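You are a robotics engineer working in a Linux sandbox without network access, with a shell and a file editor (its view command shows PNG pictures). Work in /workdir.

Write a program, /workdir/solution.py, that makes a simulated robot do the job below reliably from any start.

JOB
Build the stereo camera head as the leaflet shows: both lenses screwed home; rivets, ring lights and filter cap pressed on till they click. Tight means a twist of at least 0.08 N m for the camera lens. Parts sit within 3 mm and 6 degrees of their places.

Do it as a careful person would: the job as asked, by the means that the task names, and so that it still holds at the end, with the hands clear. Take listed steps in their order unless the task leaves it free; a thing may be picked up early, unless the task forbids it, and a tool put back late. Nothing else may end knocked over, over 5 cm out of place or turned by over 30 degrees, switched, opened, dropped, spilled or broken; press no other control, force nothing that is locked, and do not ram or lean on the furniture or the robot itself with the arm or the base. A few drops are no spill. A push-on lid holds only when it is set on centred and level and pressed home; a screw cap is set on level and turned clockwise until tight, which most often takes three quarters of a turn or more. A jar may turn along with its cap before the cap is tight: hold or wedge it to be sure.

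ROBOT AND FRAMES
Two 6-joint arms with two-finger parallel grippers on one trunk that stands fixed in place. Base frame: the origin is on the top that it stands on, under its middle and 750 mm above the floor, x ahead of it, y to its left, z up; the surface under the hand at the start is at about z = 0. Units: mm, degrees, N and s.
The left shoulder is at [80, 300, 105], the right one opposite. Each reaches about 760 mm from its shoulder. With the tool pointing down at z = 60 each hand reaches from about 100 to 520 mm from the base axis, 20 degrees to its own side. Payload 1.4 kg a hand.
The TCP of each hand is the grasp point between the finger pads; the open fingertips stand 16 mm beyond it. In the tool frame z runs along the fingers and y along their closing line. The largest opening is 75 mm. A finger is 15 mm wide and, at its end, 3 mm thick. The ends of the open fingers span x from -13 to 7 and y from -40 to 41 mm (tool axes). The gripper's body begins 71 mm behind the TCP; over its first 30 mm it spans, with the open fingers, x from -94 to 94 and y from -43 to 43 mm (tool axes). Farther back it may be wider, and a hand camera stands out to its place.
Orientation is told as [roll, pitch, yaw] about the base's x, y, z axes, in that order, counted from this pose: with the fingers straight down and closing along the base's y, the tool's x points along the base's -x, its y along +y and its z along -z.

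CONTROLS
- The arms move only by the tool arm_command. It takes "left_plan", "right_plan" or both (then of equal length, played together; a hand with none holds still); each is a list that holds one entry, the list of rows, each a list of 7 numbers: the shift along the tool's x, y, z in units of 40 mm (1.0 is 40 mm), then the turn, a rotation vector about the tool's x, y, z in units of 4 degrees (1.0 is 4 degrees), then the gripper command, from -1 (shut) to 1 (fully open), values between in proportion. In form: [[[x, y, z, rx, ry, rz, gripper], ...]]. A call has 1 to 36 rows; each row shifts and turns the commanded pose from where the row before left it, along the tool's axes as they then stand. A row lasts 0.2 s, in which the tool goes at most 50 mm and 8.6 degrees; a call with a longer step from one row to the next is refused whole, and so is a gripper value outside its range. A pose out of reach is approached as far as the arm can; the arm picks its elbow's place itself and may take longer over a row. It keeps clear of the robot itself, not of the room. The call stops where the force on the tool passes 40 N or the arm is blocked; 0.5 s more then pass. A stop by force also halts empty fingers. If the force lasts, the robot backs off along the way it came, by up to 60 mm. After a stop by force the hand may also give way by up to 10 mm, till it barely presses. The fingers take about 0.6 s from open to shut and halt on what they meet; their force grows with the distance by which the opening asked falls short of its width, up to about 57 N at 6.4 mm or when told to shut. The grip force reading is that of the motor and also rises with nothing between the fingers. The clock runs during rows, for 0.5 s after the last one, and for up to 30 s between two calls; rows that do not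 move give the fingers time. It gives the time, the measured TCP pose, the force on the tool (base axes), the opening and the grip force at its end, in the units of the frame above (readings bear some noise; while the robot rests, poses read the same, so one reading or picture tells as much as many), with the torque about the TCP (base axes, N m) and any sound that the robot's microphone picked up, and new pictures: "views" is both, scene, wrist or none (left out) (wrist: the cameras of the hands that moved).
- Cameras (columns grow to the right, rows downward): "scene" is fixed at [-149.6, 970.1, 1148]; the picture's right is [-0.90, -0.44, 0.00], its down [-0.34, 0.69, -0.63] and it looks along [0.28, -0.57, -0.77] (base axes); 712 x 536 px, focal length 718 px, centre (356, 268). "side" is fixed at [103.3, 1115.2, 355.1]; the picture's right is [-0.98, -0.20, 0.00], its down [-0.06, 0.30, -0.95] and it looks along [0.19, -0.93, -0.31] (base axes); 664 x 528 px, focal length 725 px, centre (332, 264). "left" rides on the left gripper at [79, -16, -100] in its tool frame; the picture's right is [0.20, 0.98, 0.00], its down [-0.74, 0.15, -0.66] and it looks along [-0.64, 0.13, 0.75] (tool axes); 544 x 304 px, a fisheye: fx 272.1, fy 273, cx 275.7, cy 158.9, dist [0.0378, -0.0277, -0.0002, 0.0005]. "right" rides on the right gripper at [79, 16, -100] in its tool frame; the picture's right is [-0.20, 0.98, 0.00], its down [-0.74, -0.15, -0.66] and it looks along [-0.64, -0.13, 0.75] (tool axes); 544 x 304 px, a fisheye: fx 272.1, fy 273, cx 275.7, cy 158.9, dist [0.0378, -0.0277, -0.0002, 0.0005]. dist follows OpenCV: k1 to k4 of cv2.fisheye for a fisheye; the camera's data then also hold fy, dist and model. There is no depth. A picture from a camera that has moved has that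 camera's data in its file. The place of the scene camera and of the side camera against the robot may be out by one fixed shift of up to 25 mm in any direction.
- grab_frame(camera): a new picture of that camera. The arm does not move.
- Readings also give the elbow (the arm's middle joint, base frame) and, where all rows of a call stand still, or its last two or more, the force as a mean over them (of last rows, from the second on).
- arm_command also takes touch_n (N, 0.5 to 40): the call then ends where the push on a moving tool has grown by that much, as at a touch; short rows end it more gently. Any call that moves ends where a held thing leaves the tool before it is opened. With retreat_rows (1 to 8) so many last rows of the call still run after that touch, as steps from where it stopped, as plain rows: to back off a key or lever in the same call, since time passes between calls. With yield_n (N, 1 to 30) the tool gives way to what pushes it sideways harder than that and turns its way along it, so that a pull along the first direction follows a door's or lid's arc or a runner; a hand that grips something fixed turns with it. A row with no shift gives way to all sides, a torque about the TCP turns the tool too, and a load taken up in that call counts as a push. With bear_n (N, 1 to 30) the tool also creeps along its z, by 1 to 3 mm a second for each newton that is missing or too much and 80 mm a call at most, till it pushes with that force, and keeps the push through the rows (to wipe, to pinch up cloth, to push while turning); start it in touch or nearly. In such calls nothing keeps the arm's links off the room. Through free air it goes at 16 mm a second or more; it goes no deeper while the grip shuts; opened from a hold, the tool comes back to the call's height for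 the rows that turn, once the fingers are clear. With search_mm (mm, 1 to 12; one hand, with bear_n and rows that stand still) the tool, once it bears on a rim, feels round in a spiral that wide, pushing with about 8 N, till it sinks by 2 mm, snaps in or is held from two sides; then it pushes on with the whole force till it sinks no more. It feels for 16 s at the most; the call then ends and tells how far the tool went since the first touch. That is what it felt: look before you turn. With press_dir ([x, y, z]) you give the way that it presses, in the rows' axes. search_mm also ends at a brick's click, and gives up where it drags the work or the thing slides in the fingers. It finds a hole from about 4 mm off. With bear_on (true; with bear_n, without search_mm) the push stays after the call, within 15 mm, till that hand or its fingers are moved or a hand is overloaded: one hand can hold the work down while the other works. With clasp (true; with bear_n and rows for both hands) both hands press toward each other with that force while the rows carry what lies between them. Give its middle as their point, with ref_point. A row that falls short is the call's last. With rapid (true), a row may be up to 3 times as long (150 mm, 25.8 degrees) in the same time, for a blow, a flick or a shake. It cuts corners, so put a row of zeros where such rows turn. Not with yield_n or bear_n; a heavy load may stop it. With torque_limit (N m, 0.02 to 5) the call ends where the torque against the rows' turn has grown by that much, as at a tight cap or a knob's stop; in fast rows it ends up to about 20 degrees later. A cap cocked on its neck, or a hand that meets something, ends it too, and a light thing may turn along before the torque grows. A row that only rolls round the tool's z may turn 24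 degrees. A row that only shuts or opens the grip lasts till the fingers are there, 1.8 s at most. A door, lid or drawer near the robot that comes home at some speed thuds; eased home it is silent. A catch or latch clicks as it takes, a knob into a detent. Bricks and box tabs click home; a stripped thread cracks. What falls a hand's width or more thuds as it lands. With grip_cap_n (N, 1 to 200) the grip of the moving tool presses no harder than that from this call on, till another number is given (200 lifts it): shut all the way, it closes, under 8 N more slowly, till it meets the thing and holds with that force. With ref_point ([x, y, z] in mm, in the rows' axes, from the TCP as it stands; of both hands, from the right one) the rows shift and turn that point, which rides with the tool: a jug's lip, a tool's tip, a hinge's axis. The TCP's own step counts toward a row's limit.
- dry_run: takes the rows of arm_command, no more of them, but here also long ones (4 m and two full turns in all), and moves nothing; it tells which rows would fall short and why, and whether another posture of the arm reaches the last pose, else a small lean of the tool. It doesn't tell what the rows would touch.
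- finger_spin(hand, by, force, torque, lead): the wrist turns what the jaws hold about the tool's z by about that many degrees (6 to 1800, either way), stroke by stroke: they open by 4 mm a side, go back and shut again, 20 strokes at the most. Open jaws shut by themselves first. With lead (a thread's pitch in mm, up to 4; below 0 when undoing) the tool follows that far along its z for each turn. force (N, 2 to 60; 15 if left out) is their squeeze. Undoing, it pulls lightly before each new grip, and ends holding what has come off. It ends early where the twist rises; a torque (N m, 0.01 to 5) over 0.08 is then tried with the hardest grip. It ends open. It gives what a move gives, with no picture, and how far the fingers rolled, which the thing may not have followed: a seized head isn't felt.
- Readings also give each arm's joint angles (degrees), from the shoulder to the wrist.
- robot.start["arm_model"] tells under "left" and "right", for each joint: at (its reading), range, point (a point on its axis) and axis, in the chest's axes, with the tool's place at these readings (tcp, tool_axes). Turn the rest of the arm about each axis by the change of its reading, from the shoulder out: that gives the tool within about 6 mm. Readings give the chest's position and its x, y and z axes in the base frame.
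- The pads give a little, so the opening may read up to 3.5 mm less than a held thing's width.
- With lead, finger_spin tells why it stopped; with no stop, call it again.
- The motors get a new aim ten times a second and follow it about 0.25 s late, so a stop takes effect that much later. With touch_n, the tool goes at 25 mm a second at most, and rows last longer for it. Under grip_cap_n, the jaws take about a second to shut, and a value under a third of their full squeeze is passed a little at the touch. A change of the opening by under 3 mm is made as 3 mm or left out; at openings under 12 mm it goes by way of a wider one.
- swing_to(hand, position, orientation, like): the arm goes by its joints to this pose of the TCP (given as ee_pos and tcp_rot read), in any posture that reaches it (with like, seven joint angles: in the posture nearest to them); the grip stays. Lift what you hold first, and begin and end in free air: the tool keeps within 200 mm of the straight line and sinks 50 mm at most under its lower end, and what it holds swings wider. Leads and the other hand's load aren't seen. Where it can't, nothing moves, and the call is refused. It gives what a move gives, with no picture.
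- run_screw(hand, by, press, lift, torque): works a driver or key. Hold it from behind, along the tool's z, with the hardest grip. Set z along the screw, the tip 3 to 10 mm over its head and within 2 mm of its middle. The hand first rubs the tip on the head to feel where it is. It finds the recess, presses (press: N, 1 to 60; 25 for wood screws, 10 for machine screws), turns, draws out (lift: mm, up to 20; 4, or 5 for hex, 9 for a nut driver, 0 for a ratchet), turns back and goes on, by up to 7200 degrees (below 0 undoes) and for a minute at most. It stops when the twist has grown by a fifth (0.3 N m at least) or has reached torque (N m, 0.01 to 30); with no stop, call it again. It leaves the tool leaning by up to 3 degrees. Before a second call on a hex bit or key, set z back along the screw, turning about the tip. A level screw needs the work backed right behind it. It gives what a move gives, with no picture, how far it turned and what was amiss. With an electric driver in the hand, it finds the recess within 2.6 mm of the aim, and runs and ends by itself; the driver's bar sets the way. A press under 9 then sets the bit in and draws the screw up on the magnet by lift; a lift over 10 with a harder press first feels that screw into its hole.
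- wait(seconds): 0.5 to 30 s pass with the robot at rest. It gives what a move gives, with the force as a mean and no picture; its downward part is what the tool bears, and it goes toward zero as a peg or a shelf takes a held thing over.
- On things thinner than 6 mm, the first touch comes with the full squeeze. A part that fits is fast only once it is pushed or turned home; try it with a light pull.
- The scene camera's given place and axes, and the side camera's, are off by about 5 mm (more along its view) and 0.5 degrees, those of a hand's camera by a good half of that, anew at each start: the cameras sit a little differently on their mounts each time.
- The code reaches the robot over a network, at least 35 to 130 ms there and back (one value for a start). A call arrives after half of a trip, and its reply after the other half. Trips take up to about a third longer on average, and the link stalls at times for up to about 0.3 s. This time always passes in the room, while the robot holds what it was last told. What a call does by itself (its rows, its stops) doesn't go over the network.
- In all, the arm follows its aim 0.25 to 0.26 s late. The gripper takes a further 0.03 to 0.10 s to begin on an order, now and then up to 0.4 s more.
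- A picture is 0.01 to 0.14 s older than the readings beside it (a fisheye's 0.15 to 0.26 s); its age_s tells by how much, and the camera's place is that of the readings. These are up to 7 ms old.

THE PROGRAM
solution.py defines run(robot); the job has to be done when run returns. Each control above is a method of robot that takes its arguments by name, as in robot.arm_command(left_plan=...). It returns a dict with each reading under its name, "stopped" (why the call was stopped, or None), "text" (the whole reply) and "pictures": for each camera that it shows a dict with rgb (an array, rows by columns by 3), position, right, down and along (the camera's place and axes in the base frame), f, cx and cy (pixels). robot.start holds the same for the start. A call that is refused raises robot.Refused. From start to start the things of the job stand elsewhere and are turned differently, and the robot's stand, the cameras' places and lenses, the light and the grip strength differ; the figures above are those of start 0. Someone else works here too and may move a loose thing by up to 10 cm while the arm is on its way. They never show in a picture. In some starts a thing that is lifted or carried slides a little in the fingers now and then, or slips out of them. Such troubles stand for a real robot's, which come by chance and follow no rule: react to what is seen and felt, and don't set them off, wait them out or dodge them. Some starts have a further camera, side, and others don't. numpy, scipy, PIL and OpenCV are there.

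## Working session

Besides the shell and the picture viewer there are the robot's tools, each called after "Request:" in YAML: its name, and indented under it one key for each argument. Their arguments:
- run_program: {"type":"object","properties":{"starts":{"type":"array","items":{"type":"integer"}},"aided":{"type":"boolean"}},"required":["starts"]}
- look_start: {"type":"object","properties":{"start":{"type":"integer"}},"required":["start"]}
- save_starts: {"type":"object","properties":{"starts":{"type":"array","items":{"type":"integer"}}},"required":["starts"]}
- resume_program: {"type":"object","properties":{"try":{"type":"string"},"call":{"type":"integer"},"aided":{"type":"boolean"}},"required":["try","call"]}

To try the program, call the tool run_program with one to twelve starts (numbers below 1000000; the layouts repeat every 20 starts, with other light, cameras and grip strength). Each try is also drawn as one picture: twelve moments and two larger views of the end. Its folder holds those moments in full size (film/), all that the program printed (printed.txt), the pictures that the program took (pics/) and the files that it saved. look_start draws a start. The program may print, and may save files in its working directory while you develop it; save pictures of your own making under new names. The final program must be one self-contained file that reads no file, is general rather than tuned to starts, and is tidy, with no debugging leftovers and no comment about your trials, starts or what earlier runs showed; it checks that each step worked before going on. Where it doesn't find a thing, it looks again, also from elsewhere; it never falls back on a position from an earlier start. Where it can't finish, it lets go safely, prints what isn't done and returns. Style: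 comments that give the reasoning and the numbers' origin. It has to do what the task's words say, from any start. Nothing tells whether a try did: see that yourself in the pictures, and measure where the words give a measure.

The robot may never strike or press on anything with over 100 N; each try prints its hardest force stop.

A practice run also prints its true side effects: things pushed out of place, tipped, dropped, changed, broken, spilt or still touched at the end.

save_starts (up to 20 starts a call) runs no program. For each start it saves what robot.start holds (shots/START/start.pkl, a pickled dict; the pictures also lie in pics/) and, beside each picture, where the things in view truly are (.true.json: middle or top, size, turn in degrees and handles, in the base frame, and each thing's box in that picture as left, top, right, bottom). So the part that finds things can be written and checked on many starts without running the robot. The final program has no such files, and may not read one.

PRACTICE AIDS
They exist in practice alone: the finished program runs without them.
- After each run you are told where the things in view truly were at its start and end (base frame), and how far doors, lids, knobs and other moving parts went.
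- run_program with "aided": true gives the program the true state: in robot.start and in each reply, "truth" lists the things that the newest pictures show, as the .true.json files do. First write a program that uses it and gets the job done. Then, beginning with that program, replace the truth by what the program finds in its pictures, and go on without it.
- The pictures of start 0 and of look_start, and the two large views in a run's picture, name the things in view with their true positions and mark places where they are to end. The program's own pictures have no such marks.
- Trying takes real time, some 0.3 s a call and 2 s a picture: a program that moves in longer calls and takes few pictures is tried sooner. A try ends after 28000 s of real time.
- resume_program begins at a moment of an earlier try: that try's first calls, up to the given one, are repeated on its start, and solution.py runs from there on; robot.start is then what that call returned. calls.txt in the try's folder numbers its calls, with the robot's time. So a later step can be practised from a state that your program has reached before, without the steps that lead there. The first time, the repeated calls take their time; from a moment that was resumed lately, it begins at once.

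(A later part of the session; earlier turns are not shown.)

```bash
cd /workdir && cat src/h_hands.py
```

```text
# ---------------------------------------------------------------------------------------------
# Picking things up and setting them down.
# ---------------------------------------------------------------------------------------------

PLAY = 14.0         # how much wider than a part the fingers open
HOUSING_N = 9.6     # its weight, as the arm reads it


def outline_gap(T, half, points):
    """How far the nearest point lies outside a rectangle with these half sides at pose T."""
    outside = np.maximum(np.abs(apply(inv(T), points)[:, :2]) - half, 0)
    return np.linalg.norm(outside, axis=1).min(initial=1e3)


class Hands(Bench):
    def awkward(self, arm, T, thing, width):
        """What it costs to have the tool at T, its fingers round this width of the thing and then open."""
        hand = apply(T, HAND)
        cost = abs(arm.twist(T)) / 2 + arm.overhang(T)
        cost += 5 * max(70 - outline_gap(T, HAND[-1, :2], self.feet + T[2, 3] * UP), 0)
        fingers = apply(T, np.r_[Fingers(width + PLAY, 1.5).points(), Fingers(width, 1.5).points()])
        for other in self.near(T[:3, 3], 60):
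            if other is not thing and other.holder is not arm:
                local = apply(inv(other.pose), fingers)
                cost += 20 * np.any([prism.holds(local) for prism in other.body.prisms], axis=0).sum()
        for other in self.near(T[:3, 3], 140):      # a hand that leans comes down on one side
            low = hand[hand[:, 2] < other.pose[2, 3] + other.kind.height + 20]
            cost += 10 * max(25 - outline_gap(other.pose, other.kind.half, low), 0) * (other.holder is not arm)
        return cost

    def reach_cost(self, arm, T):
        """Over T there must be room for a run-up; from 1000 on it can't be."""
        room = min(arm.room(T), arm.room(raised(T, 14)))
        return 1000 if room < 0.5 else 15 * max(5 - room, 0)

    def grasp_cost(self, arm, thing, grasp):
        """Something unseen may be in the way of a grasp, so its like is put last once it has failed."""
        T = thing.pose @ grasp.pose
        failures = sum(norm(g.pose[:3, 3] - grasp.pose[:3, 3]) < 10 and abs(g.pose[:3, 1] @ grasp.pose[:3, 1]) > 0.8
                       for g in thing.failed)
        grounded = thing.pose[2, 3] < 10 and grasp.pose[2, 3] < Fingers.TIP - 1     # no room for the tips below it
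        return (grasp.cost + 200 * failures + 2000 * grounded + self.awkward(arm, T, thing, grasp.width)
                + self.reach_cost(arm, T))

    def best_grasp(self, arm, thing, also=lambda grasp: 0):
        """The cheapest grasp; where the arm reaches none, one with the fingers swung outward."""
        axis = thing.pose[:3, :3].T @ arm.outward(thing.pose)
        for leans in ([0], [5, 10, 15, 20]):
            grasps = [g.leant(lean * axis) for g in thing.kind.grasps for lean in leans]
            grasp = min(grasps, key=lambda g: self.grasp_cost(arm, thing, g) + also(g))
            log('grasp', thing.kind.name, self.grasp_cost(arm, thing, grasp), also(grasp), yaw_of(thing.pose @ grasp.pose), tilt_of(thing.pose), leans)  # DEV
            if self.reach_cost(arm, thing.pose @ grasp.pose) < 1000:
                return grasp
        raise Setback(f"the {thing.kind.name} is out of reach")

    def watch(self, arm, thing):
        """Look at a thing that the hand is going for, with its neighbours as landmarks."""
        neighbours = [t for t in self.near(thing.pose[:3, 3], 90) if not isinstance(t.holder, Arm)]
        before = thing.pose
        if not self.observe(arm, thing, *neighbours)[thing]:
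            self.lose(thing)
            raise Setback(f"the {thing.kind.name} isn't where it was")
        if abs(gap(before, thing.pose)[5]) > 20:
            raise Setback(f"the {thing.kind.name} lies turned")

    def holding(self, arm):
        """The pads give by up to 3.5 mm."""
        return arm.held is not None and max(arm.grasp.width - 4.5, 1) < arm.width < arm.grasp.width + 3

    def pick(self, arm, thing, grasp):
        self.clear_way(arm)
        arm.opening, arm.grasp = min(grasp.width + PLAY, WIDEST), grasp
        thing.failed.append(grasp)
        arm.travel(raised(thing.pose @ grasp.pose, 48))
        self.watch(arm, thing)
        for _ in range(3):      # the fingertips are still over it here
            arm.move(arm.leaning(raised(thing.pose @ grasp.pose, 22)))
            self.watch(arm, thing)
            if norm(gap(thing.pose @ grasp.pose, arm.pose)[:2]) < PLAY / 3:
                break
        for _ in range(3):
            arm.settle(thing.pose @ grasp.pose, [(0, 0, 12)], 0.8, 2)
            self.watch(arm, thing)
            miss = gap(thing.pose @ grasp.pose, arm.pose)[:3]
            log('at grasp', gap(np.eye(4), inv(thing.pose @ grasp.pose) @ arm.pose))  # DEV
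            if not 1.6 < norm(miss) < 6:
                break
        if norm(miss[:2]) > 3 or abs(miss[2]) > 4:
            raise Setback(f"the fingers don't get round the {thing.kind.name}")
        doubt = self.belief.doubt(arm, thing)
        arm.grip(0)
        log('gripped', arm.width, arm.reply[arm.side + '_gripper_force'])  # DEV
        arm.held = thing
        # Round a rivet alone the pads give by 1.4 mm. If less, they pinch its socket and would lift the tray.
        if not self.holding(arm) or (thing.kind is RIVET and not thing.holder and arm.width > grasp.width - 1.05):
            arm.held = None
            arm.grip(grasp.width + PLAY)
            raise Setback(f"the fingers missed the {thing.kind.name}")
        thing.failed.remove(grasp)
        thing.home, thing.arm = thing.home if thing.holder else thing.pose, arm
        self.hand_over(thing, arm, doubt + spread(0.7, 0.5, 1.0, 1.5 if thing.kind.period else 0.01),
                       thing.pose @ grasp.pose @ inv(grasp.hold))

    def lift(self, arm, height):
        part = arm.held
        path = arm.line(raised(arm.pose, 14), 40)   # out of its socket before the tool may lean
        path += arm.line(arm.leaning(raised(arm.pose, height)), 60, path[-1])
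        arm.play(path, force=HOUSING_N * UP * (part.kind is HOUSING))
        part.body = part.kind.body
        self.belief.loosen(part, spread(0.5, 0.5, 1, 0.5))
        self.check_hold(arm, self.observe(arm, part))

    def check_hold(self, arm, seen):
        if not self.holding(arm):
            raise Setback(f"the {arm.held.kind.name} has slipped out of the fingers")
        if seen[arm.held] is False:
            arm.held.known = False
            raise Setback(f"the {arm.held.kind.name} has slid in the fingers")

    def let_go(self, arm, holder=None, pose=None):
        """Take the strain off the joints, open, and draw the fingers up and clear."""
        part = arm.held
        arm.push(np.zeros(3), 3)
        arm.grip(arm.grasp.width + 10)
        arm.held, part.body = None, part.kind.stowed
        loose = holder is None
        self.hand_over(part, holder, spread(1.5 if loose else 0.6, 0.4, 0.5, 1.5 if part.kind.period else 0.01), pose)
        path = arm.line(raised(arm.pose, 12), 60)
        arm.play(path + arm.line(arm.leaning(raised(arm.pose, 28)), 80, path[-1]), free=False)

    def set_down(self, arm, T):
        """Lower the held thing to its pose T on the table or in the tray."""
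        part = arm.held
        tool = raised(T, -3) @ inv(part.local)
        arm.move(raised(tool, max(TIP_REACH + 1 - tool[2, 3], 0)), 25, free=False)      # fingertips off the table
        self.let_go(arm, None, frame((*part.pose[:2, 3], T[2, 3]), T[:3, :3]))

    def free_place(self, thing, candidates, cost):
        """The cheapest pose for a long thing on the bare table that leaves room for the fingers."""
        blocked = [self.ground.blocked()] + [apply(t.pose, t.kind.spots / [0.85, 0.85, 1]) for t in self.things
                                             if t.known and t is not thing and t.holder is None]
        blocked, half = np.concatenate(blocked), thing.kind.half

        def total(T):
            corners = apply(T, [(a * half[0], b * half[1], 0) for a in (1, -1) for b in (1, -1)])
            return (cost(T) + 30 * max(18 - outline_gap(T, half, blocked), 0)
                    + 10 * max(118 - outline_gap(T, half, self.feet), 0)
                    + 10 * max(corners[:, 0].max() + 25 - STAND_X, 0))
        return min(candidates, key=total)

    def put_back(self, arm):
        """Set the held part down upright: where it came from, or on the bare table if that takes less aim."""
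        part, goal = arm.held, arm.held.home

        def cost(T):
            tool = T @ inv(part.local)
            return self.awkward(arm, tool, part, arm.grasp.width) + self.reach_cost(arm, tool)

        if part.kind in (MOUNT, PROJECTOR, LENS, CAP, RING):
            places = [flat(*arm.base + radius * turn((0, 0, bearing))[:2, 0], 0, bearing + yaw)
                      for radius in (200, 260) for bearing in range(-60, 61, 12) for yaw in range(0, 360, 45)]
            goal = self.free_place(part, places, cost)
        if part.kind is not HOUSING:
            self.clear_way(arm)
            arm.travel(raised(goal, 25) @ inv(part.local))
        self.set_down(arm, goal)
        if not part.known:
            self.lose(part)

    def askew(self, arm):
        """Whether the held part has slid so far that it would swing on at the next touch."""
        slide = arm.held.local @ arm.grasp.hold
        return norm(apply(slide, PAD) - PAD) > 6 or tilt_of(slide) > 7

    def check_slide(self, arm):
        """Such a part is set down, to be taken anew. A rivet can't stand, so it has to go in as it hangs."""
        kind = arm.held.kind
        if self.askew(arm) and kind is not RIVET:
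            self.put_back(arm)
            raise Setback(f"the {kind.name} has slid in the fingers")
```

```bash
cd /workdir && cat src/i_job.py
```

```text
# ---------------------------------------------------------------------------------------------
# The job.
# ---------------------------------------------------------------------------------------------

HOVER = 2.0         # a part waits this far over its hole while its aim is checked
TRIES = 5           # for each step
REACH = 425.0       # how far from its base an arm still gets over a rivet's hole, fingers down
PLATE_Z = WALL_Z + 0.3
FACE_Z = PLATE_Z + PLATE_T
MOUNT_Z = STANDOFF_Z + BOARD_T
MOUNT_TOP = MOUNT_Z + MOUNT_H
POST_Z = 40.0       # where a rivet meets the housing
NOSE_TOP = FLOOR_Z + 42.4
LENS_Z, LENS_TURNS = 49.1, 3      # a lens runs down 3 mm on a thread of 1 mm pitch
CAP_Z = 46.9
# The pads slip round a lens at 0.008 N m or more for each N of squeeze, so a light grip gives what
# is asked and spares the thread. Tight is those 0.08 N m, and 0.07 that the last joint's friction may add.
SCREW_GRIP, TIGHT = 18.0, 0.15


class Step:
    """A part and its place. Heights are those of the part's foot over the table.
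    seat: gives its pose in the housing when home, and mouth, where to aim it on the way in.
    entry: where it meets its pins or hole, which it must hit to within so many mm at span from its axis.
    ledge: where it may catch once it is guided. stop: how far short of home it is lowered."""

    def __init__(self, kind, seat, entry, within, span=0.0, mouth=None, ledge=None, finish=None, stop=0.0):
        self.kind, self.name, self.seat, self.mouth = kind, kind.name, seat, mouth or seat
        self.entry, self.within, self.span, self.ledge = entry, within, span, ledge
        self.finish, self.stop = finish, stop
        self.part, self.turned = None, np.eye(4)
        self.entered = self.fast = self.done = False
        self.wound = 0      # degrees that it has been screwed in

    def engaged(self):
        """The height under which it counts as in. A press fit may hold it up once it is past its last edge."""
        near_home = self.seat()[2, 3] + self.stop + 2.5
        return max(near_home, (self.ledge or self.entry) - 3) if self.kind in (RIVET, CAP, RING) else near_home


class Job(Hands):
    def __init__(self, robot):
        super().__init__(robot)

        def at(x, y, z):
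            return lambda: flat(x, y, z)

        def on(step, z):
            return lambda: flat(*step.part.local[:2, 3], z)

        def barrels():      # the mounts have a mm of play on their pins
            a, b = (step.part.local[:2, 3] for step in mounts)
            return flat(*(a + b) / 2, PLATE_Z, math.degrees(math.atan2(a[1] - b[1], a[0] - b[0])))

        def plate_hole(x, y):   # on the side of it that is toward the housing's hole
            def mouth():
                off = min(apply(self.plate.local, [(*c, 0) for c in CORNERS])[:, :2] - [x, y], key=norm)
                return flat(*[x, y] + off * max(1 - 0.2 / norm(off), 0), FACE_Z - SHANK)
            return mouth

        ends = (LENS_X, -LENS_X)
        # The fingers reach below a board and get no deeper into the housing: it slides down the pins by itself.
        boards = [Step(BOARD, at(x, 0, STANDOFF_Z), PIN_Z, 0.8, 16.5, stop=8.5) for x in ends]
        mounts = [Step(MOUNT, at(x, 0, MOUNT_Z), PIN_Z, 0.7, 16.5) for x in ends]
        projector = Step(PROJECTOR, at(0, 0, FLOOR_Z), SOCKET_Z + 0.4, 0.65, 10)
        plate = Step(PLATE, at(0, 0, PLATE_Z), MOUNT_TOP, 0.7, LENS_X, barrels, MOUNT_TOP)
        rivets = [Step(RIVET, at(*c, FACE_Z - SHANK), FACE_Z, 0.5, mouth=plate_hole(*c), ledge=POST_Z,
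                       finish=self.press, stop=2) for c in CORNERS]
        lenses = [Step(LENS, on(mount, LENS_Z), MOUNT_TOP, 0.5, finish=self.screw, stop=LENS_TURNS) for mount in mounts]
        cap = Step(CAP, on(projector, CAP_Z), NOSE_TOP, 0.5, finish=self.press, stop=2)
        rings = [Step(RING, on(lens, FACE_Z), LENS_Z + KNURL_TOP, 0.8, ledge=MOUNT_TOP, finish=self.press, stop=2)
                 for lens in lenses]
        self.begun = False
        self.steps = [*boards, *mounts, projector, plate, *rivets, *lenses, cap, *rings]

    def fitted(self):
        return [step.part for step in self.steps if step.done]

    def loose(self, kind):
        return [t for t in self.all(kind) if t not in self.fitted()]

    # -- getting ready

    def look_round(self):
        for arm in self.arms:
            for T in self.lookouts(arm, ARCS[:1])[2:]:
                arm.travel(T)
                if arm.find_mount():
                    break
            arm.park()
        for arm in self.arms:
            self.survey(arm, self.lookouts(arm, ARCS[:2]), self.things)

    def strain(self, T):
        """How far the arms must reach for a housing at T; the one with the rivets also works 40 mm higher."""
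        corners = apply(T, [(*c, 0) for c in CORNERS])[:, :2]
        rivets = [t for t in self.loose(RIVET) + self.loose(RING) if t.known]
        high = self.arm_for(rivets[0]) if rivets else None
        return max(np.linalg.norm(corners - arm.base, axis=1).max() - 40 * (arm is not high) for arm in self.arms)

    def place_housing(self):
        """Carry it, by a wall and just off the table, to where both arms reach all of it."""
        housing = self.housing
        self.find(housing)
        arm, start = self.arm_for(housing), housing.pose
        costs = {g: self.grasp_cost(arm, housing, g) / 10 for g in HOUSING.grasps}

        def carry(T, grasp):    # the last joint can't go round, and stops at about 125 degrees
            a, b = start @ grasp.pose, T @ grasp.pose
            angle = wrap(yaw_of(T) - yaw_of(start))
            twist = arm.twist(a) + angle - arm.bearing(b) + arm.bearing(a)
            return 0.1 * abs(angle) + 5 * max(abs(twist) - 100, 0)

        places = [flat(x, y, 0, yaw_of(start) + a) for x in range(160, 241, 10) for y in range(-90, 91, 10)
                  for a in range(-150, 151, 15)]
        goal = self.free_place(housing, places, lambda T: self.strain(T) + min(costs[g] + carry(T, g) for g in costs))
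        log('housing goal', goal[:2, 3], yaw_of(goal), self.strain(goal), 'from', start[:2, 3], yaw_of(start), self.strain(start))  # DEV
        if self.strain(start) < self.strain(goal) + 15 and start[0, 3] > goal[0, 3] - 15:
            return
        grasp = self.best_grasp(arm, housing, lambda g: 5 * carry(goal, g) + self.reach_cost(arm, goal @ g.hold))
        self.pick(arm, housing, grasp)
        self.lift(arm, 18)
        # It turns halfway, where it is farthest from the leaflet and the trays.
        halfway = (start[:3, 3] + goal[:3, 3]) / 2
        for T in (frame(halfway, start[:3, :3]), frame(halfway, goal[:3, :3]), goal):
            housing.home = T
            arm.move(raised(T, 18) @ inv(housing.local), 60)
            self.check_hold(arm, self.observe(arm, housing))
        arm.move(raised(goal, 1) @ inv(housing.local), 20, free=False)
        self.set_down(arm, goal)
        self.watch(arm, housing)
        log('housing at', gap(goal, housing.pose))  # DEV

    def clear_plate(self):
        """If the face plate lies on or over the parts that go in before it, lay it on the table."""
        plate = self.plate
        self.find(plate)
        under = [t for kind in (BOARD, MOUNT, PROJECTOR) for t in self.loose(kind)]
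        free = [t.known and outline_gap(plate.pose, PLATE.half, apply(t.pose, t.kind.margin @ np.eye(2, 3))) > 3
                for t in under]
        if all(free) or plate.pose[2, 3] < 2:
            return
        arm, start = self.arm_for(plate), plate.pose
        grasp = self.best_grasp(arm, plate)
        side = np.sign(arm.base[1])
        places = [flat(x, side * y, 0, yaw) for x in range(180, 301, 15) for y in range(100, 361, 15)
                  for yaw in range(0, 360, 30)]
        goal = self.free_place(plate, places, lambda T: abs(arm.twist(T @ grasp.pose)) / 3
                               + abs(norm((T @ grasp.pose)[:2, 3] - arm.base) - 250) / 3
                               + 3 * max(50 - outline_gap(self.housing.pose, HOUSING.half, apply(T, PLATE.spots)), 0))
        log('plate goal', goal[:2, 3], yaw_of(goal))  # DEV
        self.pick(arm, plate, grasp)
        self.lift(arm, 35)
        arm.travel(raised(goal, 25) @ inv(plate.local))
        plate.home = goal
        self.check_hold(arm, self.observe(arm, plate))
        self.set_down(arm, goal)
        self.watch(arm, plate)
        self.survey(arm, sorted(self.lookouts(arm), key=lambda T: norm(T[:2, 3] - start[:2, 3]))[:4],
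                    under, lambda: all(t.known for t in under))

    # -- fitting a part

    def seat(self, step):
        return self.housing.pose @ step.seat() @ step.turned

    def mouth(self, step, z):
        """The pose in which the part is lined up for its way in, at height z."""
        T = self.housing.pose @ step.mouth() @ step.turned
        return raised(T, z - step.mouth()[2, 3])

    def over_seat(self, step, z):
        """The tool's pose that has the part on its seat's axis at height z."""
        return raised(self.seat(step), z - step.seat()[2, 3]) @ inv(step.part.local)

    def level(self, step):
        """The part's height, measured from the housing."""
        return apply(inv(self.housing.pose), step.part.pose[:3, 3])[2]

    def past(self, step, edge):
        return self.level(step) < edge - 1.2

    def review(self, arm):
        """Look at the housing, with all that is in it, and at the held part."""
        seen = self.observe(arm, self.housing, arm.held)
        self.check_hold(arm, seen)
        if seen[self.housing] is False:
            self.lose(self.housing)
            raise Setback("the housing isn't where it was")

    def stir(self):
        """After a touch the housing may have moved a little, and its parts within their play."""
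        self.belief.loosen(self.housing, spread(0.4, 0, 0, 0.25))
        for part in self.fitted():
            self.belief.loosen(part, spread(0.35, 0, 0, 0.3 if part.kind.period else 0))

    def bring(self, arm, step):
        """Carry the part over its place, in whichever of its like turns suits the hand best."""
        part = step.part
        self.check_slide(arm)

        def cost(turned):
            T = self.housing.pose @ step.seat() @ turned @ inv(part.local)
            rise = step.entry + HOVER - step.seat()[2, 3]
            return self.awkward(arm, T, part, arm.grasp.width) + self.reach_cost(arm, raised(T, rise))

        step.turned = min((flat(yaw=a) for a in range(0, 360, step.kind.period or 15)), key=cost)
        log('seat cost', cost(step.turned), yaw_of(self.seat(step) @ inv(part.local)))  # DEV
        if cost(step.turned) >= 1000:
            raise Setback(f"the {step.name}'s place is out of reach")
        self.clear_way(arm)
        if step.kind is PLATE:      # first beside the housing, where it doesn't hide it
            beside = flat(y=np.sign(arm.grasp.pose[1, 3]) * -50)
            arm.travel(self.mouth(step, step.entry + 22) @ beside @ inv(part.local))
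            self.review(arm)
            arm.move(self.mouth(step, step.entry + 14) @ inv(part.local))
        else:
            arm.travel(self.mouth(step, step.entry + 18) @ inv(part.local))
        self.review(arm)

    def enter(self, arm, step, offset):
        """Line the part up HOVER over its entry and dip it in. Tells whether it went in."""
        part = step.part
        ends = apply(part.local, [(step.span, 0, 0), (-step.span, 0, 0)])
        for _ in range(3):
            self.check_slide(arm)
            goal = moved(self.mouth(step, step.entry), np.r_[HOVER * arm.dip_line()[0] + offset, 0, 0, 0])
            arm.settle(goal @ inv(part.local), ends, 0.8 * step.within, 3)
            self.review(arm)
            miss = gap(self.mouth(step, step.entry), part.pose)
            aside = norm((miss[:3] - offset - miss[2] * arm.dip_line()[0])[:2])
            log('hover', aside, miss)  # DEV
            if math.hypot(aside, step.span * math.radians(miss[5])) < step.within and 0.5 < miss[2] < 3.5:
                break
        return self.dip(arm, step, step.entry)

    def dip(self, arm, step, edge):
        """Lower the part past an edge with the shoulder alone: one moving joint keeps its line, six don't.
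        The shoulder may stick some 2 mm short, so the aim then goes deeper. Tells whether it got past."""
        q, above, shoulder = arm.q.copy(), self.level(step) - edge, arm.dip_line()[1]
        for depths in (np.linspace(0, above + 3.5, 5)[1:], above + np.array([4.7, 6])):
            arm.play([q - depth * shoulder for depth in depths], free=False)
            log('dipped', gap(self.mouth(step, edge), step.part.pose), arm.reply[arm.side + '_mean force'])  # DEV
            if self.past(step, edge):
                return True
        return False

    def sink(self, arm, step, z):
        """Lower the part on its seat's axis toward height z.
        The soft joints make 0.5 N of each mm that it stays short."""
        arm.move(self.over_seat(step, z), 12, free=False)
        log('sunk', z, gap(self.seat(step), step.part.pose), 'level', self.level(step), arm.reply[arm.side + '_mean force'])  # DEV

    def wiggle(self, arm, step):
        """The part is guided, but bears on an edge. Lean on it lightly and push it to and fro, each
        time along another line, until it drops. What guides it is light and slides along."""
        for k in range(12):
            if self.past(step, step.ledge):
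                break
            q = arm.joints(self.mouth(step, self.level(step)) @ inv(step.part.local), arm.q)
            arm.play([q] * 3, free=False, force=0.85 * math.sqrt(k) * turn((0, 0, 160 * k))[:, 0] - 2.0 * UP)
            log('wiggle', k, gap(self.seat(step), step.part.pose), arm.reply[arm.side + '_mean force'])  # DEV
        arm.push(np.zeros(3), 2)

    def hop(self, arm, step):
        """A rivet is through the plate, but stands beside the hole under it. Sliding would drag the
        housing round, so it hops: up by less than the plate is thick, across with the plate in tow, and down."""
        height = min(self.level(step), PLATE_Z) + 1.3
        for k in range(8):
            # Pressed on the rim of the plate's hole it reads up to 2.3 mm low, and has to be lined up anew.
            if self.past(step, step.ledge) or self.level(step) > FACE_Z - 2.5:
                break
            spot = 0.35 * math.sqrt(k) * turn((0, 0, 137 * k))[:, 0] + 1.3 * arm.dip_line()[0] * [1, 1, 0]
            arm.move(raised(arm.pose, height - self.level(step)), 12, free=False)
            arm.move(moved(self.over_seat(step, height), np.r_[spot, 0, 0, 0]), 12, free=False)
            log('hop', k, gap(self.seat(step), step.part.pose), self.level(step))  # DEV
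            self.dip(arm, step, step.ledge)

    def insert(self, arm, step):
        home = step.seat()[2, 3]
        for k in range(7):
            # The pictures may be off by some tenths of a mm, so later tries spiral round the aim.
            inside = self.enter(arm, step, 0.33 * math.sqrt(k) * (k > 1) * turn((0, 0, 137 * k))[:, 0])
            if step.ledge and (inside or step.ledge == step.entry):
                if step.ledge < step.entry:
                    self.sink(arm, step, step.ledge - 3.5)
                if not self.past(step, step.ledge):
                    (self.hop if step.kind is RIVET else self.wiggle)(arm, step)
                    self.stir()
                inside = self.past(step, step.ledge)
            if inside:
                self.sink(arm, step, home + step.stop - 1.5)
                self.stir()
                self.belief.loosen(step.part, spread(0.3, 0.5, 1, 0.5))
                self.review(arm)
                log('seen', gap(self.seat(step), step.part.pose))  # DEV
                if self.level(step) < step.engaged():
                    return
        raise Setback(f"the {step.name} won't go in")

    def press(self, arm, step):
        """Push straight down, harder and harder, until it clicks. From about 25 N on a part slides in the fingers."""
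        for newtons in range(8, 29, 4):
            if not self.belief.latched:
                q = arm.joints(self.over_seat(step, self.level(step)), arm.q)
                arm.play([q] * 4, free=False, force=-newtons * UP)
                log('bear', newtons, gap(self.seat(step), step.part.pose), arm.reply[arm.side + '_mean force'])  # DEV
        return self.belief.latched

    def screw(self, arm, step):
        """Turn the lens clockwise, stroke by stroke, until the pads slip round it with enough twist.
        Slipping pads walk off it, so the strokes are short from just before the thread's end on."""
        start, axis = arm.pose, frame(step.part.pose[:3, 3])

        def pose(angle):
            return axis @ flat(yaw=angle) @ inv(axis) @ start

        def roll(begin, end, **options):
            path = [arm.q]
            for angle in np.linspace(begin, end, math.ceil(abs(end - begin) / 7.5) + 1)[1:]:
                path.append(arm.joints(pose(angle), path[-1]))
            arm.play(path[1:], free=False, **options)
            return arm.reply[arm.side + "_ft_torque"][2]

        def limit(by):      # as far as the joints allow, with the last one at most 80 degrees off its middle
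            angle = 0
            while np.sign(by) * (arm.twist(start) + angle) < 80 and arm.room(pose(angle + by)) > 3:
                angle += by
            return angle

        first, last = limit(5), limit(-5)
        if first - last < 40:
            raise Setback("there is no room to turn the lens")
        angle, tight, squeeze = 0, 0, SCREW_GRIP
        for stroke in range(40):
            span = min(max(360 * LENS_TURNS - 15 - step.wound, 20), first - last)
            if stroke or last > -20:
                begin = np.clip(span / 2, last + span, first)
                arm.grip(arm.grasp.width + 8)
                roll(angle, begin)
                angle = begin
            end = max(angle - span, last)
            arm.grip(0, squeeze)
            twist = roll(angle, end, force=-4 * UP)
            log('stroke', step.wound + angle - end, twist, squeeze, arm.width, arm.reply[arm.side + '_gripper_force'], arm.pose[2, 3] - start[2, 3])  # DEV
            if not self.holding(arm):
                raise Setback("the fingers have slipped off the lens")
            step.wound, angle = step.wound + angle - end, end
            # Two strokes must agree: one reading alone may come from a joint that stuck.
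            tight = tight + 1 if twist > TIGHT and step.wound >= 360 * LENS_TURNS else 0
            if tight == 2:
                return True
            if not tight and step.wound > 360 * LENS_TURNS + 20:
                squeeze = min(squeeze + 3, 33)
            arm.push(np.zeros(3), 2)
        return False

    def inspect(self, arm, step):
        """See that the part sits right, and from now on count it as one with the housing."""
        part, seat = step.part, step.seat() @ step.turned
        seen = self.observe(arm, self.housing, part)[part]
        miss = gap(seat, part.local)
        right = seen and norm(miss[:3]) < 2.5 and norm(miss[3:5]) < 4
        log('PLACED', step.name, seen, miss, part.local[2, 3])  # DEV
        if not step.fast and not (right and not step.finish):
            if seen:
                step.entered = bool(step.finish and norm(miss[:2]) < 2.5 and miss[2] < step.stop + 2.5)
            else:
                self.lose(part)
            raise Setback(f"the {step.name} doesn't sit right")
        pose = moved(seat, miss * [1, 1, 0, 0, 0, 1] * bool(right))
        doubt = spread(0.4, 0.1, 0.1, 0.4 if part.kind.period else 0.01)
        self.hand_over(part, self.housing, doubt, self.housing.pose @ pose)
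        step.done = part.seated = True

    def fit(self, step):
        if not self.housing.known:
            self.regain_housing()
        # A part that went astray in an earlier try comes first: it may be in the way.
        step.part = step.part or min(self.loose(step.kind), key=lambda t: (not t.sure, not t.known, t.pose[0, 3]))
        part = step.part
        if not part.sure:
            self.find(part)
            step.entered &= bool(step.finish) and norm(gap(self.seat(step), part.pose)[:3]) < step.stop + 4
        arm = part.arm if part.holder else self.arm_for(part)
        if not step.fast:
            if arm.held is not part:
                self.pick(arm, part, self.best_grasp(arm, part))
                if not step.entered:
                    self.belief.latched = False
                    self.lift(arm, 30)
                    log('in hand', inv(part.local)[:3, 3], tilt_of(part.pose))  # DEV
            if not step.entered:
                self.bring(arm, step)
                checkpoint(self, 'over')  # DEV
                self.insert(arm, step)
                step.entered, step.wound = True, 0
            try:    # a part that hangs askew is taken anew for this
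                step.fast = bool(step.finish and not self.askew(arm) and step.finish(arm, step))
            finally:    # what may be fast is never lifted again
                short = 0 if step.fast or not step.finish else step.stop
                self.let_go(arm, self.housing, raised(self.seat(step), short))
                if step.finish == self.press:   # a catch may take or let go as the fingers open
                    step.fast = self.belief.latched
        self.inspect(arm, step)

    def regain_housing(self):
        self.find(self.housing)
        if self.strain(self.housing.pose) > REACH and not self.plate.seated:
            for arm in self.arms:
                if arm.held:
                    self.put_back(arm)
            self.place_housing()

    def recover(self):
        """After a setback: see what the hands still hold, and get clear. A part that is held well stays in the hand."""
        for arm in self.arms:
            part = arm.held
            if part and not self.holding(arm):
                arm.held, arm.force = None, np.zeros(3)
                self.lose(part)
            elif part and (not part.known or part.kind is HOUSING or not self.begun):
                self.put_back(arm)
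            if not arm.parked:
                arm.play(arm.rise(), free=False, force=np.zeros(3))

    def attempt(self, action, *arguments):
        for left in reversed(range(TRIES)):
            try:
                if left < TRIES - 1:
                    self.recover()
                return action(*arguments)
            except Setback as why:
                log('SETBACK', why)  # DEV
                if not left:
                    raise

    def prepare(self):
        self.attempt(self.look_round)
        self.attempt(self.place_housing)
        self.attempt(self.clear_plate)

    def assemble(self):
        self.begun = True
        for step in self.steps:
            if not step.done:
                checkpoint(self, 'before')  # DEV
                self.attempt(self.fit, step)
        for arm in self.arms:
            arm.park()

    def give_up(self):
        """Put back what the hands hold, and get clear. One thing that fails doesn't hold up the rest."""
        self.begun = False
        for action in (self.recover, self.recover, *(arm.park for arm in self.arms)):
            try:
                action()
            except Setback as why:
                print("While clearing up:", why)
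        print("Not done:", ", ".join(step.name for step in self.steps if not step.done) or "parking the arms")


def run(robot):
    job = Job(robot)
    try:
        job.prepare()
        job.assemble()
        print("The camera head is built.")
    except Setback as why:
        print("Giving up:", why)
        job.give_up()
```

```bash
cd /workdir && sed -n '1,112p;440,700p' runs/033_start84/log.txt | grep -v "      \. " | cut -c1-170 | grep -v "sensor board share\|lens mount share\|ring light share\|lens share\|filter cap share\|dot projector share"
```

```text
   5     6 mount 0.78 [ 0.71 -1.32 -1.4   0.    0.51 -0.04]
  12    15 mount 0.76 [-4.21  0.07  1.16 -0.22  0.35  0.16]
  17    26     housing share 0.33 n 376 tint 0.70 0.74 [  2.04 -18.4  -30.6    5.17   7.55  28.98]
  17    26     housing share 0.39 n 393 tint 0.52 0.63 [  66.79 -130.57  -83.1     9.48    9.76    6.77]
  17    26     housing share 0.32 n 412 tint 0.63 0.95 [37.83 -6.27 -1.69  2.46 -3.9  -8.21]
  20    30     housing share 0.64 n 438 tint 0.97 0.94 [-2.28  5.3   6.15  6.44  2.02 -7.66]
  20    30 FOUND housing [279.48 244.33  -0.01] -7.44 0.01
  23    34     housing share 0.69 n 503 tint 0.87 0.94 [-1.77 -3.65  5.65 -0.48  0.85  0.21]
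  23    34     face plate share 0.36 n 289 tint 0.60 0.78 [ 2.39 -9.43  9.66 -2.68 -5.64  6.86]
  23    34 FOUND sensor board [329.07 487.24   9.89] 14.34 19.73
  23    34 FOUND lens mount [263.78 459.54   3.93] 92.75 0.06
  26    38     housing share 0.66 n 373 tint 0.97 0.94 [ 1.73 -1.8  -0.22 -0.35  0.12  0.12]
  26    38     face plate share 0.62 n 207 tint 0.96 0.94 [-21.27   3.73   2.76   1.06   0.65  18.8 ]
  26    38 FOUND face plate [415.08 529.42  20.65] 93.68 1.22
  26    38 FOUND lens mount [261.84 528.48   4.04] 93.29 0.08
  29    43     housing share 0.71 n 61 tint 0.65 0.83 [ 1.61  1.52 -0.08 -0.01  0.07  0.23]
  29    43     face plate share 0.65 n 244 tint 0.97 0.94 [-0.48 -1.31  0.91 -0.09 -0.45 -0.8 ]
  29    43     stray 0.43 [ 1.29 -1.77  1.66 -1.31  0.45 -8.93]
  29    43 FOUND sensor board [319.78 577.36  16.59] 93.36 0.71
  29    43 FOUND dot projector [255.88 597.96   4.05] -0.25 0.05
  32    46     face plate share 0.60 n 375 tint 0.98 0.95 [-1.12  1.07  1.45  0.27 -0.23 -0.05]
  35    50     face plate share 0.57 n 363 tint 0.98 0.95 [ 0.94 -1.43  1.38 -0.   -0.33 -0.15]
  38    54     housing share 0.66 n 462 tint 0.95 0.94 [-1.2  -2.16 -0.75 -0.3  -0.15 -0.1 ]
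  38    54     face plate share 0.56 n 152 tint 0.95 0.83 [-0.66  0.61  1.91  0.43 -0.46 -0.02]
  41    58     housing share 0.69 n 488 tint 0.97 0.94 [-1.87 -0.07  0.75 -0.04 -0.03 -0.32]
  41    58     face plate share 0.59 n 115 tint 0.91 0.90 [ 0.08 -0.08  0.5  -0.02 -0.07 -0.04]
  44    62     housing share 0.63 n 500 tint 0.91 0.95 [ 0.36 -0.67  0.81  0.1  -0.32 -0.12]
  47    66     housing share 0.63 n 704 tint 0.98 0.96 [ 2.08 -2.93  0.78 -0.23 -0.19 -0.15]
  52    79     rivet share 0.96 n 19 tint 0.89 0.94 [ 4.41 -2.39 -2.38  0.57 -0.12 -0.  ]
  52    79 FOUND rivet [ 265.16 -246.17    5.99] -0.00 0.01
  52    79     rivet share 0.95 n 34 tint 0.87 0.97 [ 5.9  -1.74 -3.33  0.76 -0.39  0.01]
  52    79 FOUND rivet [ 262.41 -202.27    5.97] 0.00 0.04
  52    79     rivet share 0.95 n 33 tint 0.84 0.97 [ 3.39  1.57 -0.19  0.02 -0.1   0.  ]
  52    79 FOUND rivet [ 255.9  -102.78    5.99] 0.00 0.02
  52    79     rivet share 0.95 n 34 tint 0.87 0.97 [ 3.97 -0.03 -0.69  0.25  0.02  0.01]
  52    79 FOUND rivet [ 258.84 -154.      5.98] 0.00 0.04
  55    82     rivet share 0.95 n 33 tint 0.91 0.97 [ 0.69 -8.3   0.33 -0.13 -0.91  2.11]
  55    82     rivet share 0.94 n 33 tint 0.85 0.97 [-0.01  0.03 -0.12  0.11  0.17  0.1 ]
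  55    82     rivet share 0.85 n 33 tint 0.84 0.97 [-0.03  0.1   1.37  0.37 -0.01 -0.04]
  55    82     rivet share 0.88 n 34 tint 0.91 0.97 [-0.23  0.07  0.43  0.05 -0.    0.01]
  55    82 FOUND ring light [ 398.36 -233.25    4.03] -0.00 0.05
  55    82 FOUND filter cap [ 333.55 -255.      3.94] 0.00 0.02
  55    82 FOUND lens [ 332.66 -193.22    5.96] -0.00 0.04
  55    82 FOUND lens [ 331.23 -127.16    5.98] -0.00 0.05
  58    86     rivet share 0.89 n 16 tint 0.91 0.94 [-0.59  0.07  0.57 -0.08  0.02 -0.05]
  58    86     rivet share 0.90 n 16 tint 0.68 0.94 [-0.38  0.12  0.19  0.14  0.02  0.13]
  58    86     rivet share 0.90 n 34 tint 0.78 0.97 [-0.37 -0.41  0.31 -0.09 -0.03 -0.04]
  58    86     rivet share 0.91 n 33 tint 0.54 0.95 [-0.11  0.1  -0.19 -0.19 -0.06  0.04]
  58    86 FOUND ring light [ 396.62 -137.86    4.05] 0.00 0.06
  73   102     rivet share 0.95 n 7 tint 0.46 0.87 [-1.31  1.08 -0.4   0.05  0.1   0.16]
  76   106     rivet share 0.93 n 28 tint 0.89 0.97 [-1.53  0.36 -0.63 -0.01  0.15  0.08]
  76   106     rivet share 0.95 n 34 tint 0.79 0.97 [-0.12  0.19 -0.39 -0.08  0.02  0.17]
  76   106     rivet share 0.95 n 33 tint 0.81 0.97 [-0.19  0.13 -0.28 -0.11 -0.07  0.15]
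  79   110     rivet share 0.93 n 33 tint 0.86 0.97 [ 0.24  0.67 -0.95  0.1  -0.04 -0.01]
  79   110     rivet share 0.91 n 34 tint 0.90 0.97 [-0.13  0.18 -0.41 -0.04 -0.1   0.2 ]
  79   110     rivet share 0.93 n 34 tint 0.84 0.97 [-0.24  0.14 -0.38 -0.16  0.02  0.2 ]
  82   113 housing goal [220.   0.] -6.27 410.19 from [287.68 247.99] -6.27 654.63
  82   113 grasp housing 1.82 0.00 -6.27 0.08 [0]
  87   124     housing share 0.75 n 438 tint 0.95 0.94 [ 0.53 -0.24  0.91 -0.13  0.21 -0.16]
  89   126     housing share 0.73 n 425 tint 0.96 0.93 [ 0.94  0.96  0.15 -0.1   0.25  0.13]
  92   131     housing share 0.74 n 399 tint 0.95 0.92 [ 0.55 -0.27  0.33 -0.17  0.17 -0.02]
  92   131 at grasp [ 0.43 -0.14  1.02 -0.29  0.04 -0.37]
  93   133 gripped 2.90 50.30
  95   134     housing share 0.72 n 392 tint 0.96 0.92 [ 0.06 -0.08  0.03 -0.24 -0.    0.19]
  97   138     housing share 0.73 n 392 tint 0.94 0.92 [ 0.02 -0.02 -0.09  0.04  0.03 -0.04]
  99   139     housing share 0.73 n 392 tint 0.94 0.92 [ 0.02  0.02 -0.02  0.02 -0.    0.  ]
 101   143     housing share 0.71 n 392 tint 0.86 0.90 [-0.03 -0.05 -0.07 -0.12  0.02 -0.03]
 107   151     housing share 0.73 n 412 tint 0.88 0.92 [ 0.26  1.75  2.51 -0.98  0.54 -0.44]
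 107   151 housing at [-7.51  9.34  0.32 -0.58  0.36 -0.58]
 297   464 wiggle 9 [ 2.76 -1.19 10.15  0.14 -0.58 -0.16] [-2.67, 0.5, 0.39]
 299   467 sunk 40.80 [-0.54  0.53 -0.42  0.42  0.19 -0.21] level 41.88 [0.9, -0.14, 6.53]
 300   467     housing share 0.65 n 152 tint 0.81 0.11 [ 0.36  0.18 -0.22 -0.12 -0.03  0.05]
 300   467     face plate share 0.77 n 149 tint 0.97 0.94 [ 0.21 -0.11  0.25 -0.14  0.04 -0.06]
 300   467 seen [ 0.05  0.54  0.06  0.3   0.23 -0.28]
 304   472     housing share 0.61 n 160 tint 0.29 0.00 [ 0.59  1.16 -0.   -0.02  0.04 -0.05]
 304   472     face plate share 0.72 n 177 tint 0.97 0.94 [-0.13  0.69  0.56  0.3   0.08 -0.21]
 304   472 PLACED face plate True [-0.04  0.49  0.19  0.2   0.08 -0.22] 42.49
 304   472 STATE before 6 wall 966.97 cpu 31.85
 304   472 grasp rivet 2.42 0 40.00 0.04 [0]
 309   483     rivet share 0.86 n 33 tint 0.96 0.97 [-1.08  2.18  0.84  0.13 -0.05 -0.1 ]
 309   483     housing share 0.36 n 475 tint 0.93 0.74 [ 1.22  4.18 -2.47  1.78 -0.68 -0.68]
 309   483     rivet share 0.94 n 34 tint 0.94 0.97 [ 0.53  0.28 -0.49 -0.06  0.1   0.07]
 309   483     rivet share 0.93 n 33 tint 0.94 0.97 [-0.12  0.21  0.18 -0.02  0.2  -0.03]
 311   485     rivet share 0.75 n 33 tint 0.94 0.97 [-0.05  0.15  0.74  0.08 -0.16 -0.02]
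 311   485     housing share 0.34 n 402 tint 0.89 0.70 [ 0.68 -2.25  1.84  0.18  0.4   0.03]
 311   485     rivet share 0.94 n 33 tint 0.94 0.97 [ 0.17 -0.08  0.09 -0.06  0.05  0.07]
 311   485     rivet share 0.92 n 33 tint 0.96 0.97 [-0.09  0.08  0.12 -0.02  0.2  -0.01]
 313   488     rivet share 0.79 n 33 tint 0.94 0.96 [ 0.19 -0.8   0.99  0.23 -0.2   0.04]
 313   488     housing share 0.40 n 335 tint 0.92 0.92 [ 1.5  -1.34 -0.63 -0.87  0.36 -0.94]
 313   488     rivet share 0.94 n 33 tint 0.94 0.97 [-0.4  -0.15 -0.18  0.12  0.02 -0.14]
 313   488     rivet share 0.93 n 33 tint 0.94 0.97 [-0.08  0.01  0.24  0.06  0.09 -0.01]
 313   488 at grasp [-0.77  0.8   0.44  0.36  0.25  0.05]
 314   490 gripped 13.40 49.40
 316   492     rivet share 0.88 n 15 tint 0.76 0.92 [-0.01  1.11  0.27  1.   -1.62 -0.01]
 316   492 in hand [ 0.78  0.48 37.15] 1.86
 316   492 seat cost 32.37 -11.44
 319   496     housing share 0.19 n 270 tint 0.70 0.93 [19.47 -8.7  -0.38  0.25  0.02 -2.32]
 319   496     rivet share 0.89 n 15 tint 0.77 0.91 [ 0.32 -0.1  -0.13 -0.24 -0.81  0.01]
 319   496 STATE over 6 wall 1015.05 cpu 34.35
 323   505     housing share 0.18 n 249 tint 0.72 0.94 [17.01 -4.89  1.4   0.32 -0.05 -2.6 ]
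 323   505     rivet share 0.86 n 15 tint 0.76 0.91 [ 0.15 -0.1  -0.1  -0.26 -0.37  0.01]
 323   505 hover 0.97 [-0.45  0.91  1.06 -0.26 -0.11 -0.2 ]
 327   513     housing share 0.21 n 248 tint 0.72 0.94 [17.38 -4.45  3.2   0.24  0.1  -2.58]
 327   513     rivet share 0.87 n 15 tint 0.78 0.91 [ 0.1  -0.08 -0.07 -0.2  -0.3   0.01]
 327   513 hover 0.14 [ 0.19  0.35  1.94  0.07 -0.28  0.09]
 328   515 dipped [-0.76  0.03 -1.36 -0.48  0.19 -0.3 ] [0.1, 0.52, 0.37]
 329   517 sunk 36.50 [ 0.28  0.38  4.95 -0.04  0.34 -0.12] level 34.76 [1.45, 1.44, 0.62]
 330   518 sunk 30.30 [ 0.34  0.1  -0.54 -0.14  0.35 -0.12] level 29.26 [1.17, 1.47, 0.36]
 331   518     housing share 0.21 n 221 tint 0.72 0.93 [11.67 -0.93  1.42  0.19 -0.03 -0.78]
 331   518     rivet share 0.88 n 12 tint 0.79 0.50 [-0.02  0.01 -0.13  0.1   0.13 -0.  ]
 331   518 seen [ 0.32  0.11 -0.6  -0.08  0.42 -0.12]
 332   521 bear 8 [  1.88  -6.36 -13.21  -1.92  -0.43   0.16] [-0.17, 0.44, 0.18]
 333   522 bear 12 [  0.82  -7.73 -28.51  -2.28  -0.07   0.07] [-1.15, -1.5, 3.6]
 334   524 bear 16 [  0.96  -6.82 -30.3   -1.71  -0.36   0.15] [1.08, 0.63, 15.29]
 335   526 bear 20 [  0.22  -6.8  -31.23  -1.63  -0.47   0.15] [0.39, -0.64, 18.86]
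 336   528 bear 24 [  0.74  -7.03 -32.08  -1.58  -0.17  -0.05] [0.06, -0.98, 22.53]
 337   530 bear 28 [ -1.04  -7.3  -33.5   -1.83   0.17   0.15] [0.38, -0.26, 26.22]
 341   534     housing share 0.21 n 190 tint 0.69 0.64 [-4.8   0.7   1.62  0.04  0.01 -0.65]
 341   534     rivet share 0.30 n 33 tint 0.75 0.83 [-15.53   3.64   0.65   0.06  -0.17   1.18]
 341   534 PLACED rivet False [-0.01 -0.03  2.   -0.    0.   -0.  ] 31.80
 341   534 LOST rivet [306.37  31.96  31.84]
 341   534 SETBACK the rivet doesn't sit right
 347   547     housing share 0.66 n 239 tint 0.96 0.94 [-0.03 -0.22  0.16 -0.51  0.   -0.27]
 347   547     rivet share 0.81 n 33 tint 0.84 0.96 [  9.08  -6.13 -10.13  -0.89  -0.35   0.  ]
 347   547 FOUND rivet [351.13  19.08  -3.02] -0.01 1.37
 350   550     housing share 0.68 n 347 tint 0.96 0.94 [ 1.52  0.41 -0.25 -0.04  0.01 -0.01]
 350   550     rivet share 0.80 n 33 tint 0.88 0.97 [ 0.04 -0.21 -0.33 -0.39 -1.08 -0.02]
 350   550 CONFIRM rivet True
 350   550 grasp rivet 18.02 0 -79.99 2.02 [0]
 353   553     rivet share 0.82 n 33 tint 0.94 0.97 [-2.56 -0.62  2.24 -0.03  0.38  0.06]
 353   553     housing share 0.68 n 360 tint 0.98 0.94 [-0.32  0.3  -0.04  0.04 -0.05 -0.29]
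 355   555     rivet share 0.75 n 33 tint 0.97 0.96 [-0.67 -0.48  0.2  -0.4   0.46  0.  ]
 355   555     housing share 0.68 n 338 tint 0.97 0.93 [0.04 0.25 0.37 0.03 0.   0.06]
 357   558     rivet share 0.76 n 33 tint 0.95 0.96 [-0.26  0.52  0.71 -0.4  -0.13  0.02]
 357   558     housing share 0.71 n 287 tint 0.97 0.92 [-0.09  0.58  0.31  0.16  0.02 -0.11]
 357   558 at grasp [ 0.07 -0.42 -0.57  0.02  0.16 -0.36]
 358   560 gripped 13.40 49.50
 360   562     rivet share 0.72 n 18 tint 0.78 0.90 [-0.19 -0.39 -0.16 -1.   -0.93  0.  ]
 360   562 in hand [-0.06 -0.16 38.67] 2.92
 360   562 seat cost 17.77 -11.94
 363   567     housing share 0.76 n 181 tint 0.94 0.93 [ 2.01  0.44 -0.37 -0.26  0.09  0.2 ]
 363   567     rivet share 0.62 n 17 tint 0.66 0.90 [ 0.14  0.09 -0.34 -0.04  0.06 -0.01]
 363   567 STATE over 6 wall 1146.67 cpu 39.18
 367   575     housing share 0.76 n 158 tint 0.94 0.93 [ 0.02 -0.02  0.26 -0.24  0.27 -0.03]
 367   575     rivet share 0.67 n 18 tint 0.60 0.90 [-0.04  0.19 -0.04  0.67 -0.08 -0.03]
 367   575 hover 1.80 [-1.2  -1.14  3.65  0.36 -0.22 -0.07]
 371   583     housing share 0.78 n 151 tint 0.94 0.94 [ 0.02  0.05  0.05 -0.25  0.16  0.16]
 371   583     rivet share 0.66 n 18 tint 0.66 0.90 [-0.14 -0.08  0.19 -0.   -0.2   0.01]
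 371   583 hover 0.39 [ 0.3  -0.23 -0.06  0.08  0.1   0.03]
 375   591     housing share 0.78 n 152 tint 0.94 0.94 [ 0.4  -0.22 -0.06 -0.14  0.07  0.04]
 375   591     rivet share 0.76 n 17 tint 0.59 0.90 [-0.07 -0.02  0.1   0.17 -0.09 -0.  ]
 375   591 hover 0.52 [ 0.37  0.18  2.68  0.1  -0.13  0.02]
 376   593 dipped [ 0.49  0.45 -4.13  0.75  0.67  0.26] [-0.02, 0.35, -0.13]
 377   595 sunk 36.50 [0.66 0.15 5.9  0.14 0.19 0.2 ] level 35.70 [1.17, -0.92, 0.03]
 378   596 sunk 30.30 [0.13 0.41 1.83 0.05 0.19 0.1 ] level 31.63 [0.93, -0.45, -0.16]
 379   596     housing share 0.66 n 145 tint 0.87 0.94 [-1.   -0.18  0.03 -0.7   0.39 -0.77]
 379   596     rivet share 0.66 n 13 tint 0.65 0.50 [ 0.11  0.   -0.26  0.03  0.19 -0.01]
 379   596 seen [1.28 0.88 1.67 0.17 0.24 0.31]
 380   599 bear 8 [ 1.14  0.06 -0.1   0.09 -0.14  0.23] [0.64, 0.2, 6.2]
 381   600 bear 12 [ 1.25  0.07 -0.61  0.09 -0.15  0.13] [0.69, 0.36, 12.06]
 382   602   !! arm_command  heard: snap
 382   602 bear 16 [ 1.07 -0.36 -1.58 -0.06 -0.43  0.05] [-0.48, 1.02, 15.67]
 386   607     housing share 0.76 n 146 tint 0.86 0.94 [-1.1   0.21  0.3  -0.31  0.   -0.18]
 386   607     rivet share 0.70 n 25 tint 0.90 0.50 [-0.04  0.68 -0.14 -0.19 -0.1   0.09]
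 386   607 PLACED rivet True [-0.03  0.41 -0.02 -0.12 -0.06 -0.  ] 29.78
 386   607 STATE before 7 wall 1223.04 cpu 40.97
 386   607 grasp rivet 1.94 0 40.00 0.16 [0]
 391   617     rivet share 0.86 n 33 tint 0.97 0.97 [-0.51  0.79  0.49  0.01 -0.03 -0.04]
 391   617     housing share 0.32 n 505 tint 0.68 0.49 [-14.4   -1.74   1.41   0.2    0.48   0.4 ]
 391   617     rivet share 0.94 n 33 tint 0.95 0.97 [ 0.3   0.09 -0.   -0.04  0.05  0.1 ]
 391   617     rivet share 0.92 n 33 tint 0.94 0.97 [-0.    0.08  0.01 -0.02  0.15  0.01]
 393   619     rivet share 0.76 n 33 tint 0.87 0.97 [-0.13  0.33  0.27 -0.01 -0.11 -0.02]
 393   619     stray 0.35 [-28.01   4.56  -0.02   0.28  -0.31  -0.25]
 393   619     housing share 0.68 n 370 tint 0.82 0.94 [-43.52   4.99  -0.27   0.64   0.19   0.2 ]
 393   619     rivet share 0.94 n 33 tint 0.97 0.97 [-0.27  0.    0.42 -0.08 -0.04 -0.06]
 393   619     rivet share 0.92 n 33 tint 0.96 0.97 [-0.09 -0.1   0.19 -0.09  0.05 -0.03]
 396   625     rivet share 0.78 n 33 tint 0.93 0.97 [-0.22 -0.13  0.08  0.05 -0.13 -0.02]
 396   625     housing share 0.68 n 287 tint 0.79 0.92 [ 1.2   2.24  0.32  0.68 -0.03 -0.79]
 396   625     rivet share 0.92 n 33 tint 0.96 0.97 [-0.12 -0.08  0.1  -0.03  0.01 -0.02]
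 396   625 at grasp [-1.05  0.07 -1.31  0.34 -0.14 -0.71]
 398   628     rivet share 0.78 n 33 tint 0.91 0.96 [-0.2  -0.2   0.35  0.05 -0.17 -0.03]
 398   628     housing share 0.72 n 284 tint 0.79 0.87 [ 0.32  0.89 -0.09  0.33 -0.06 -0.33]
 398   628     rivet share 0.93 n 33 tint 0.96 0.97 [-0.01  0.07  0.06  0.05  0.04  0.01]
 398   628 at grasp [-0.01  0.22  0.5  -0.3  -0.13 -0.08]
 399   630 gripped 13.40 49.90
 401   632     rivet share 0.81 n 15 tint 0.78 0.90 [ 0.48  0.3   0.07  0.85 -1.87 -0.  ]
 401   632 in hand [ 0.4  -0.07 37.23] 1.15
 401   632 seat cost 122.68 90.83
 404   636     housing share 0.56 n 574 tint 0.95 0.95 [-2.17  4.19  0.82  1.24  0.32 -0.12]
 404   636     rivet share 0.90 n 14 tint 0.86 0.90 [ 0.1   0.4  -0.41  0.47 -0.14  0.01]
 404   636 STATE over 7 wall 1267.24 cpu 43.93
 408   645     housing share 0.68 n 571 tint 0.95 0.95 [ 1.15  1.25 -0.14  0.46 -0.04 -0.22]
```

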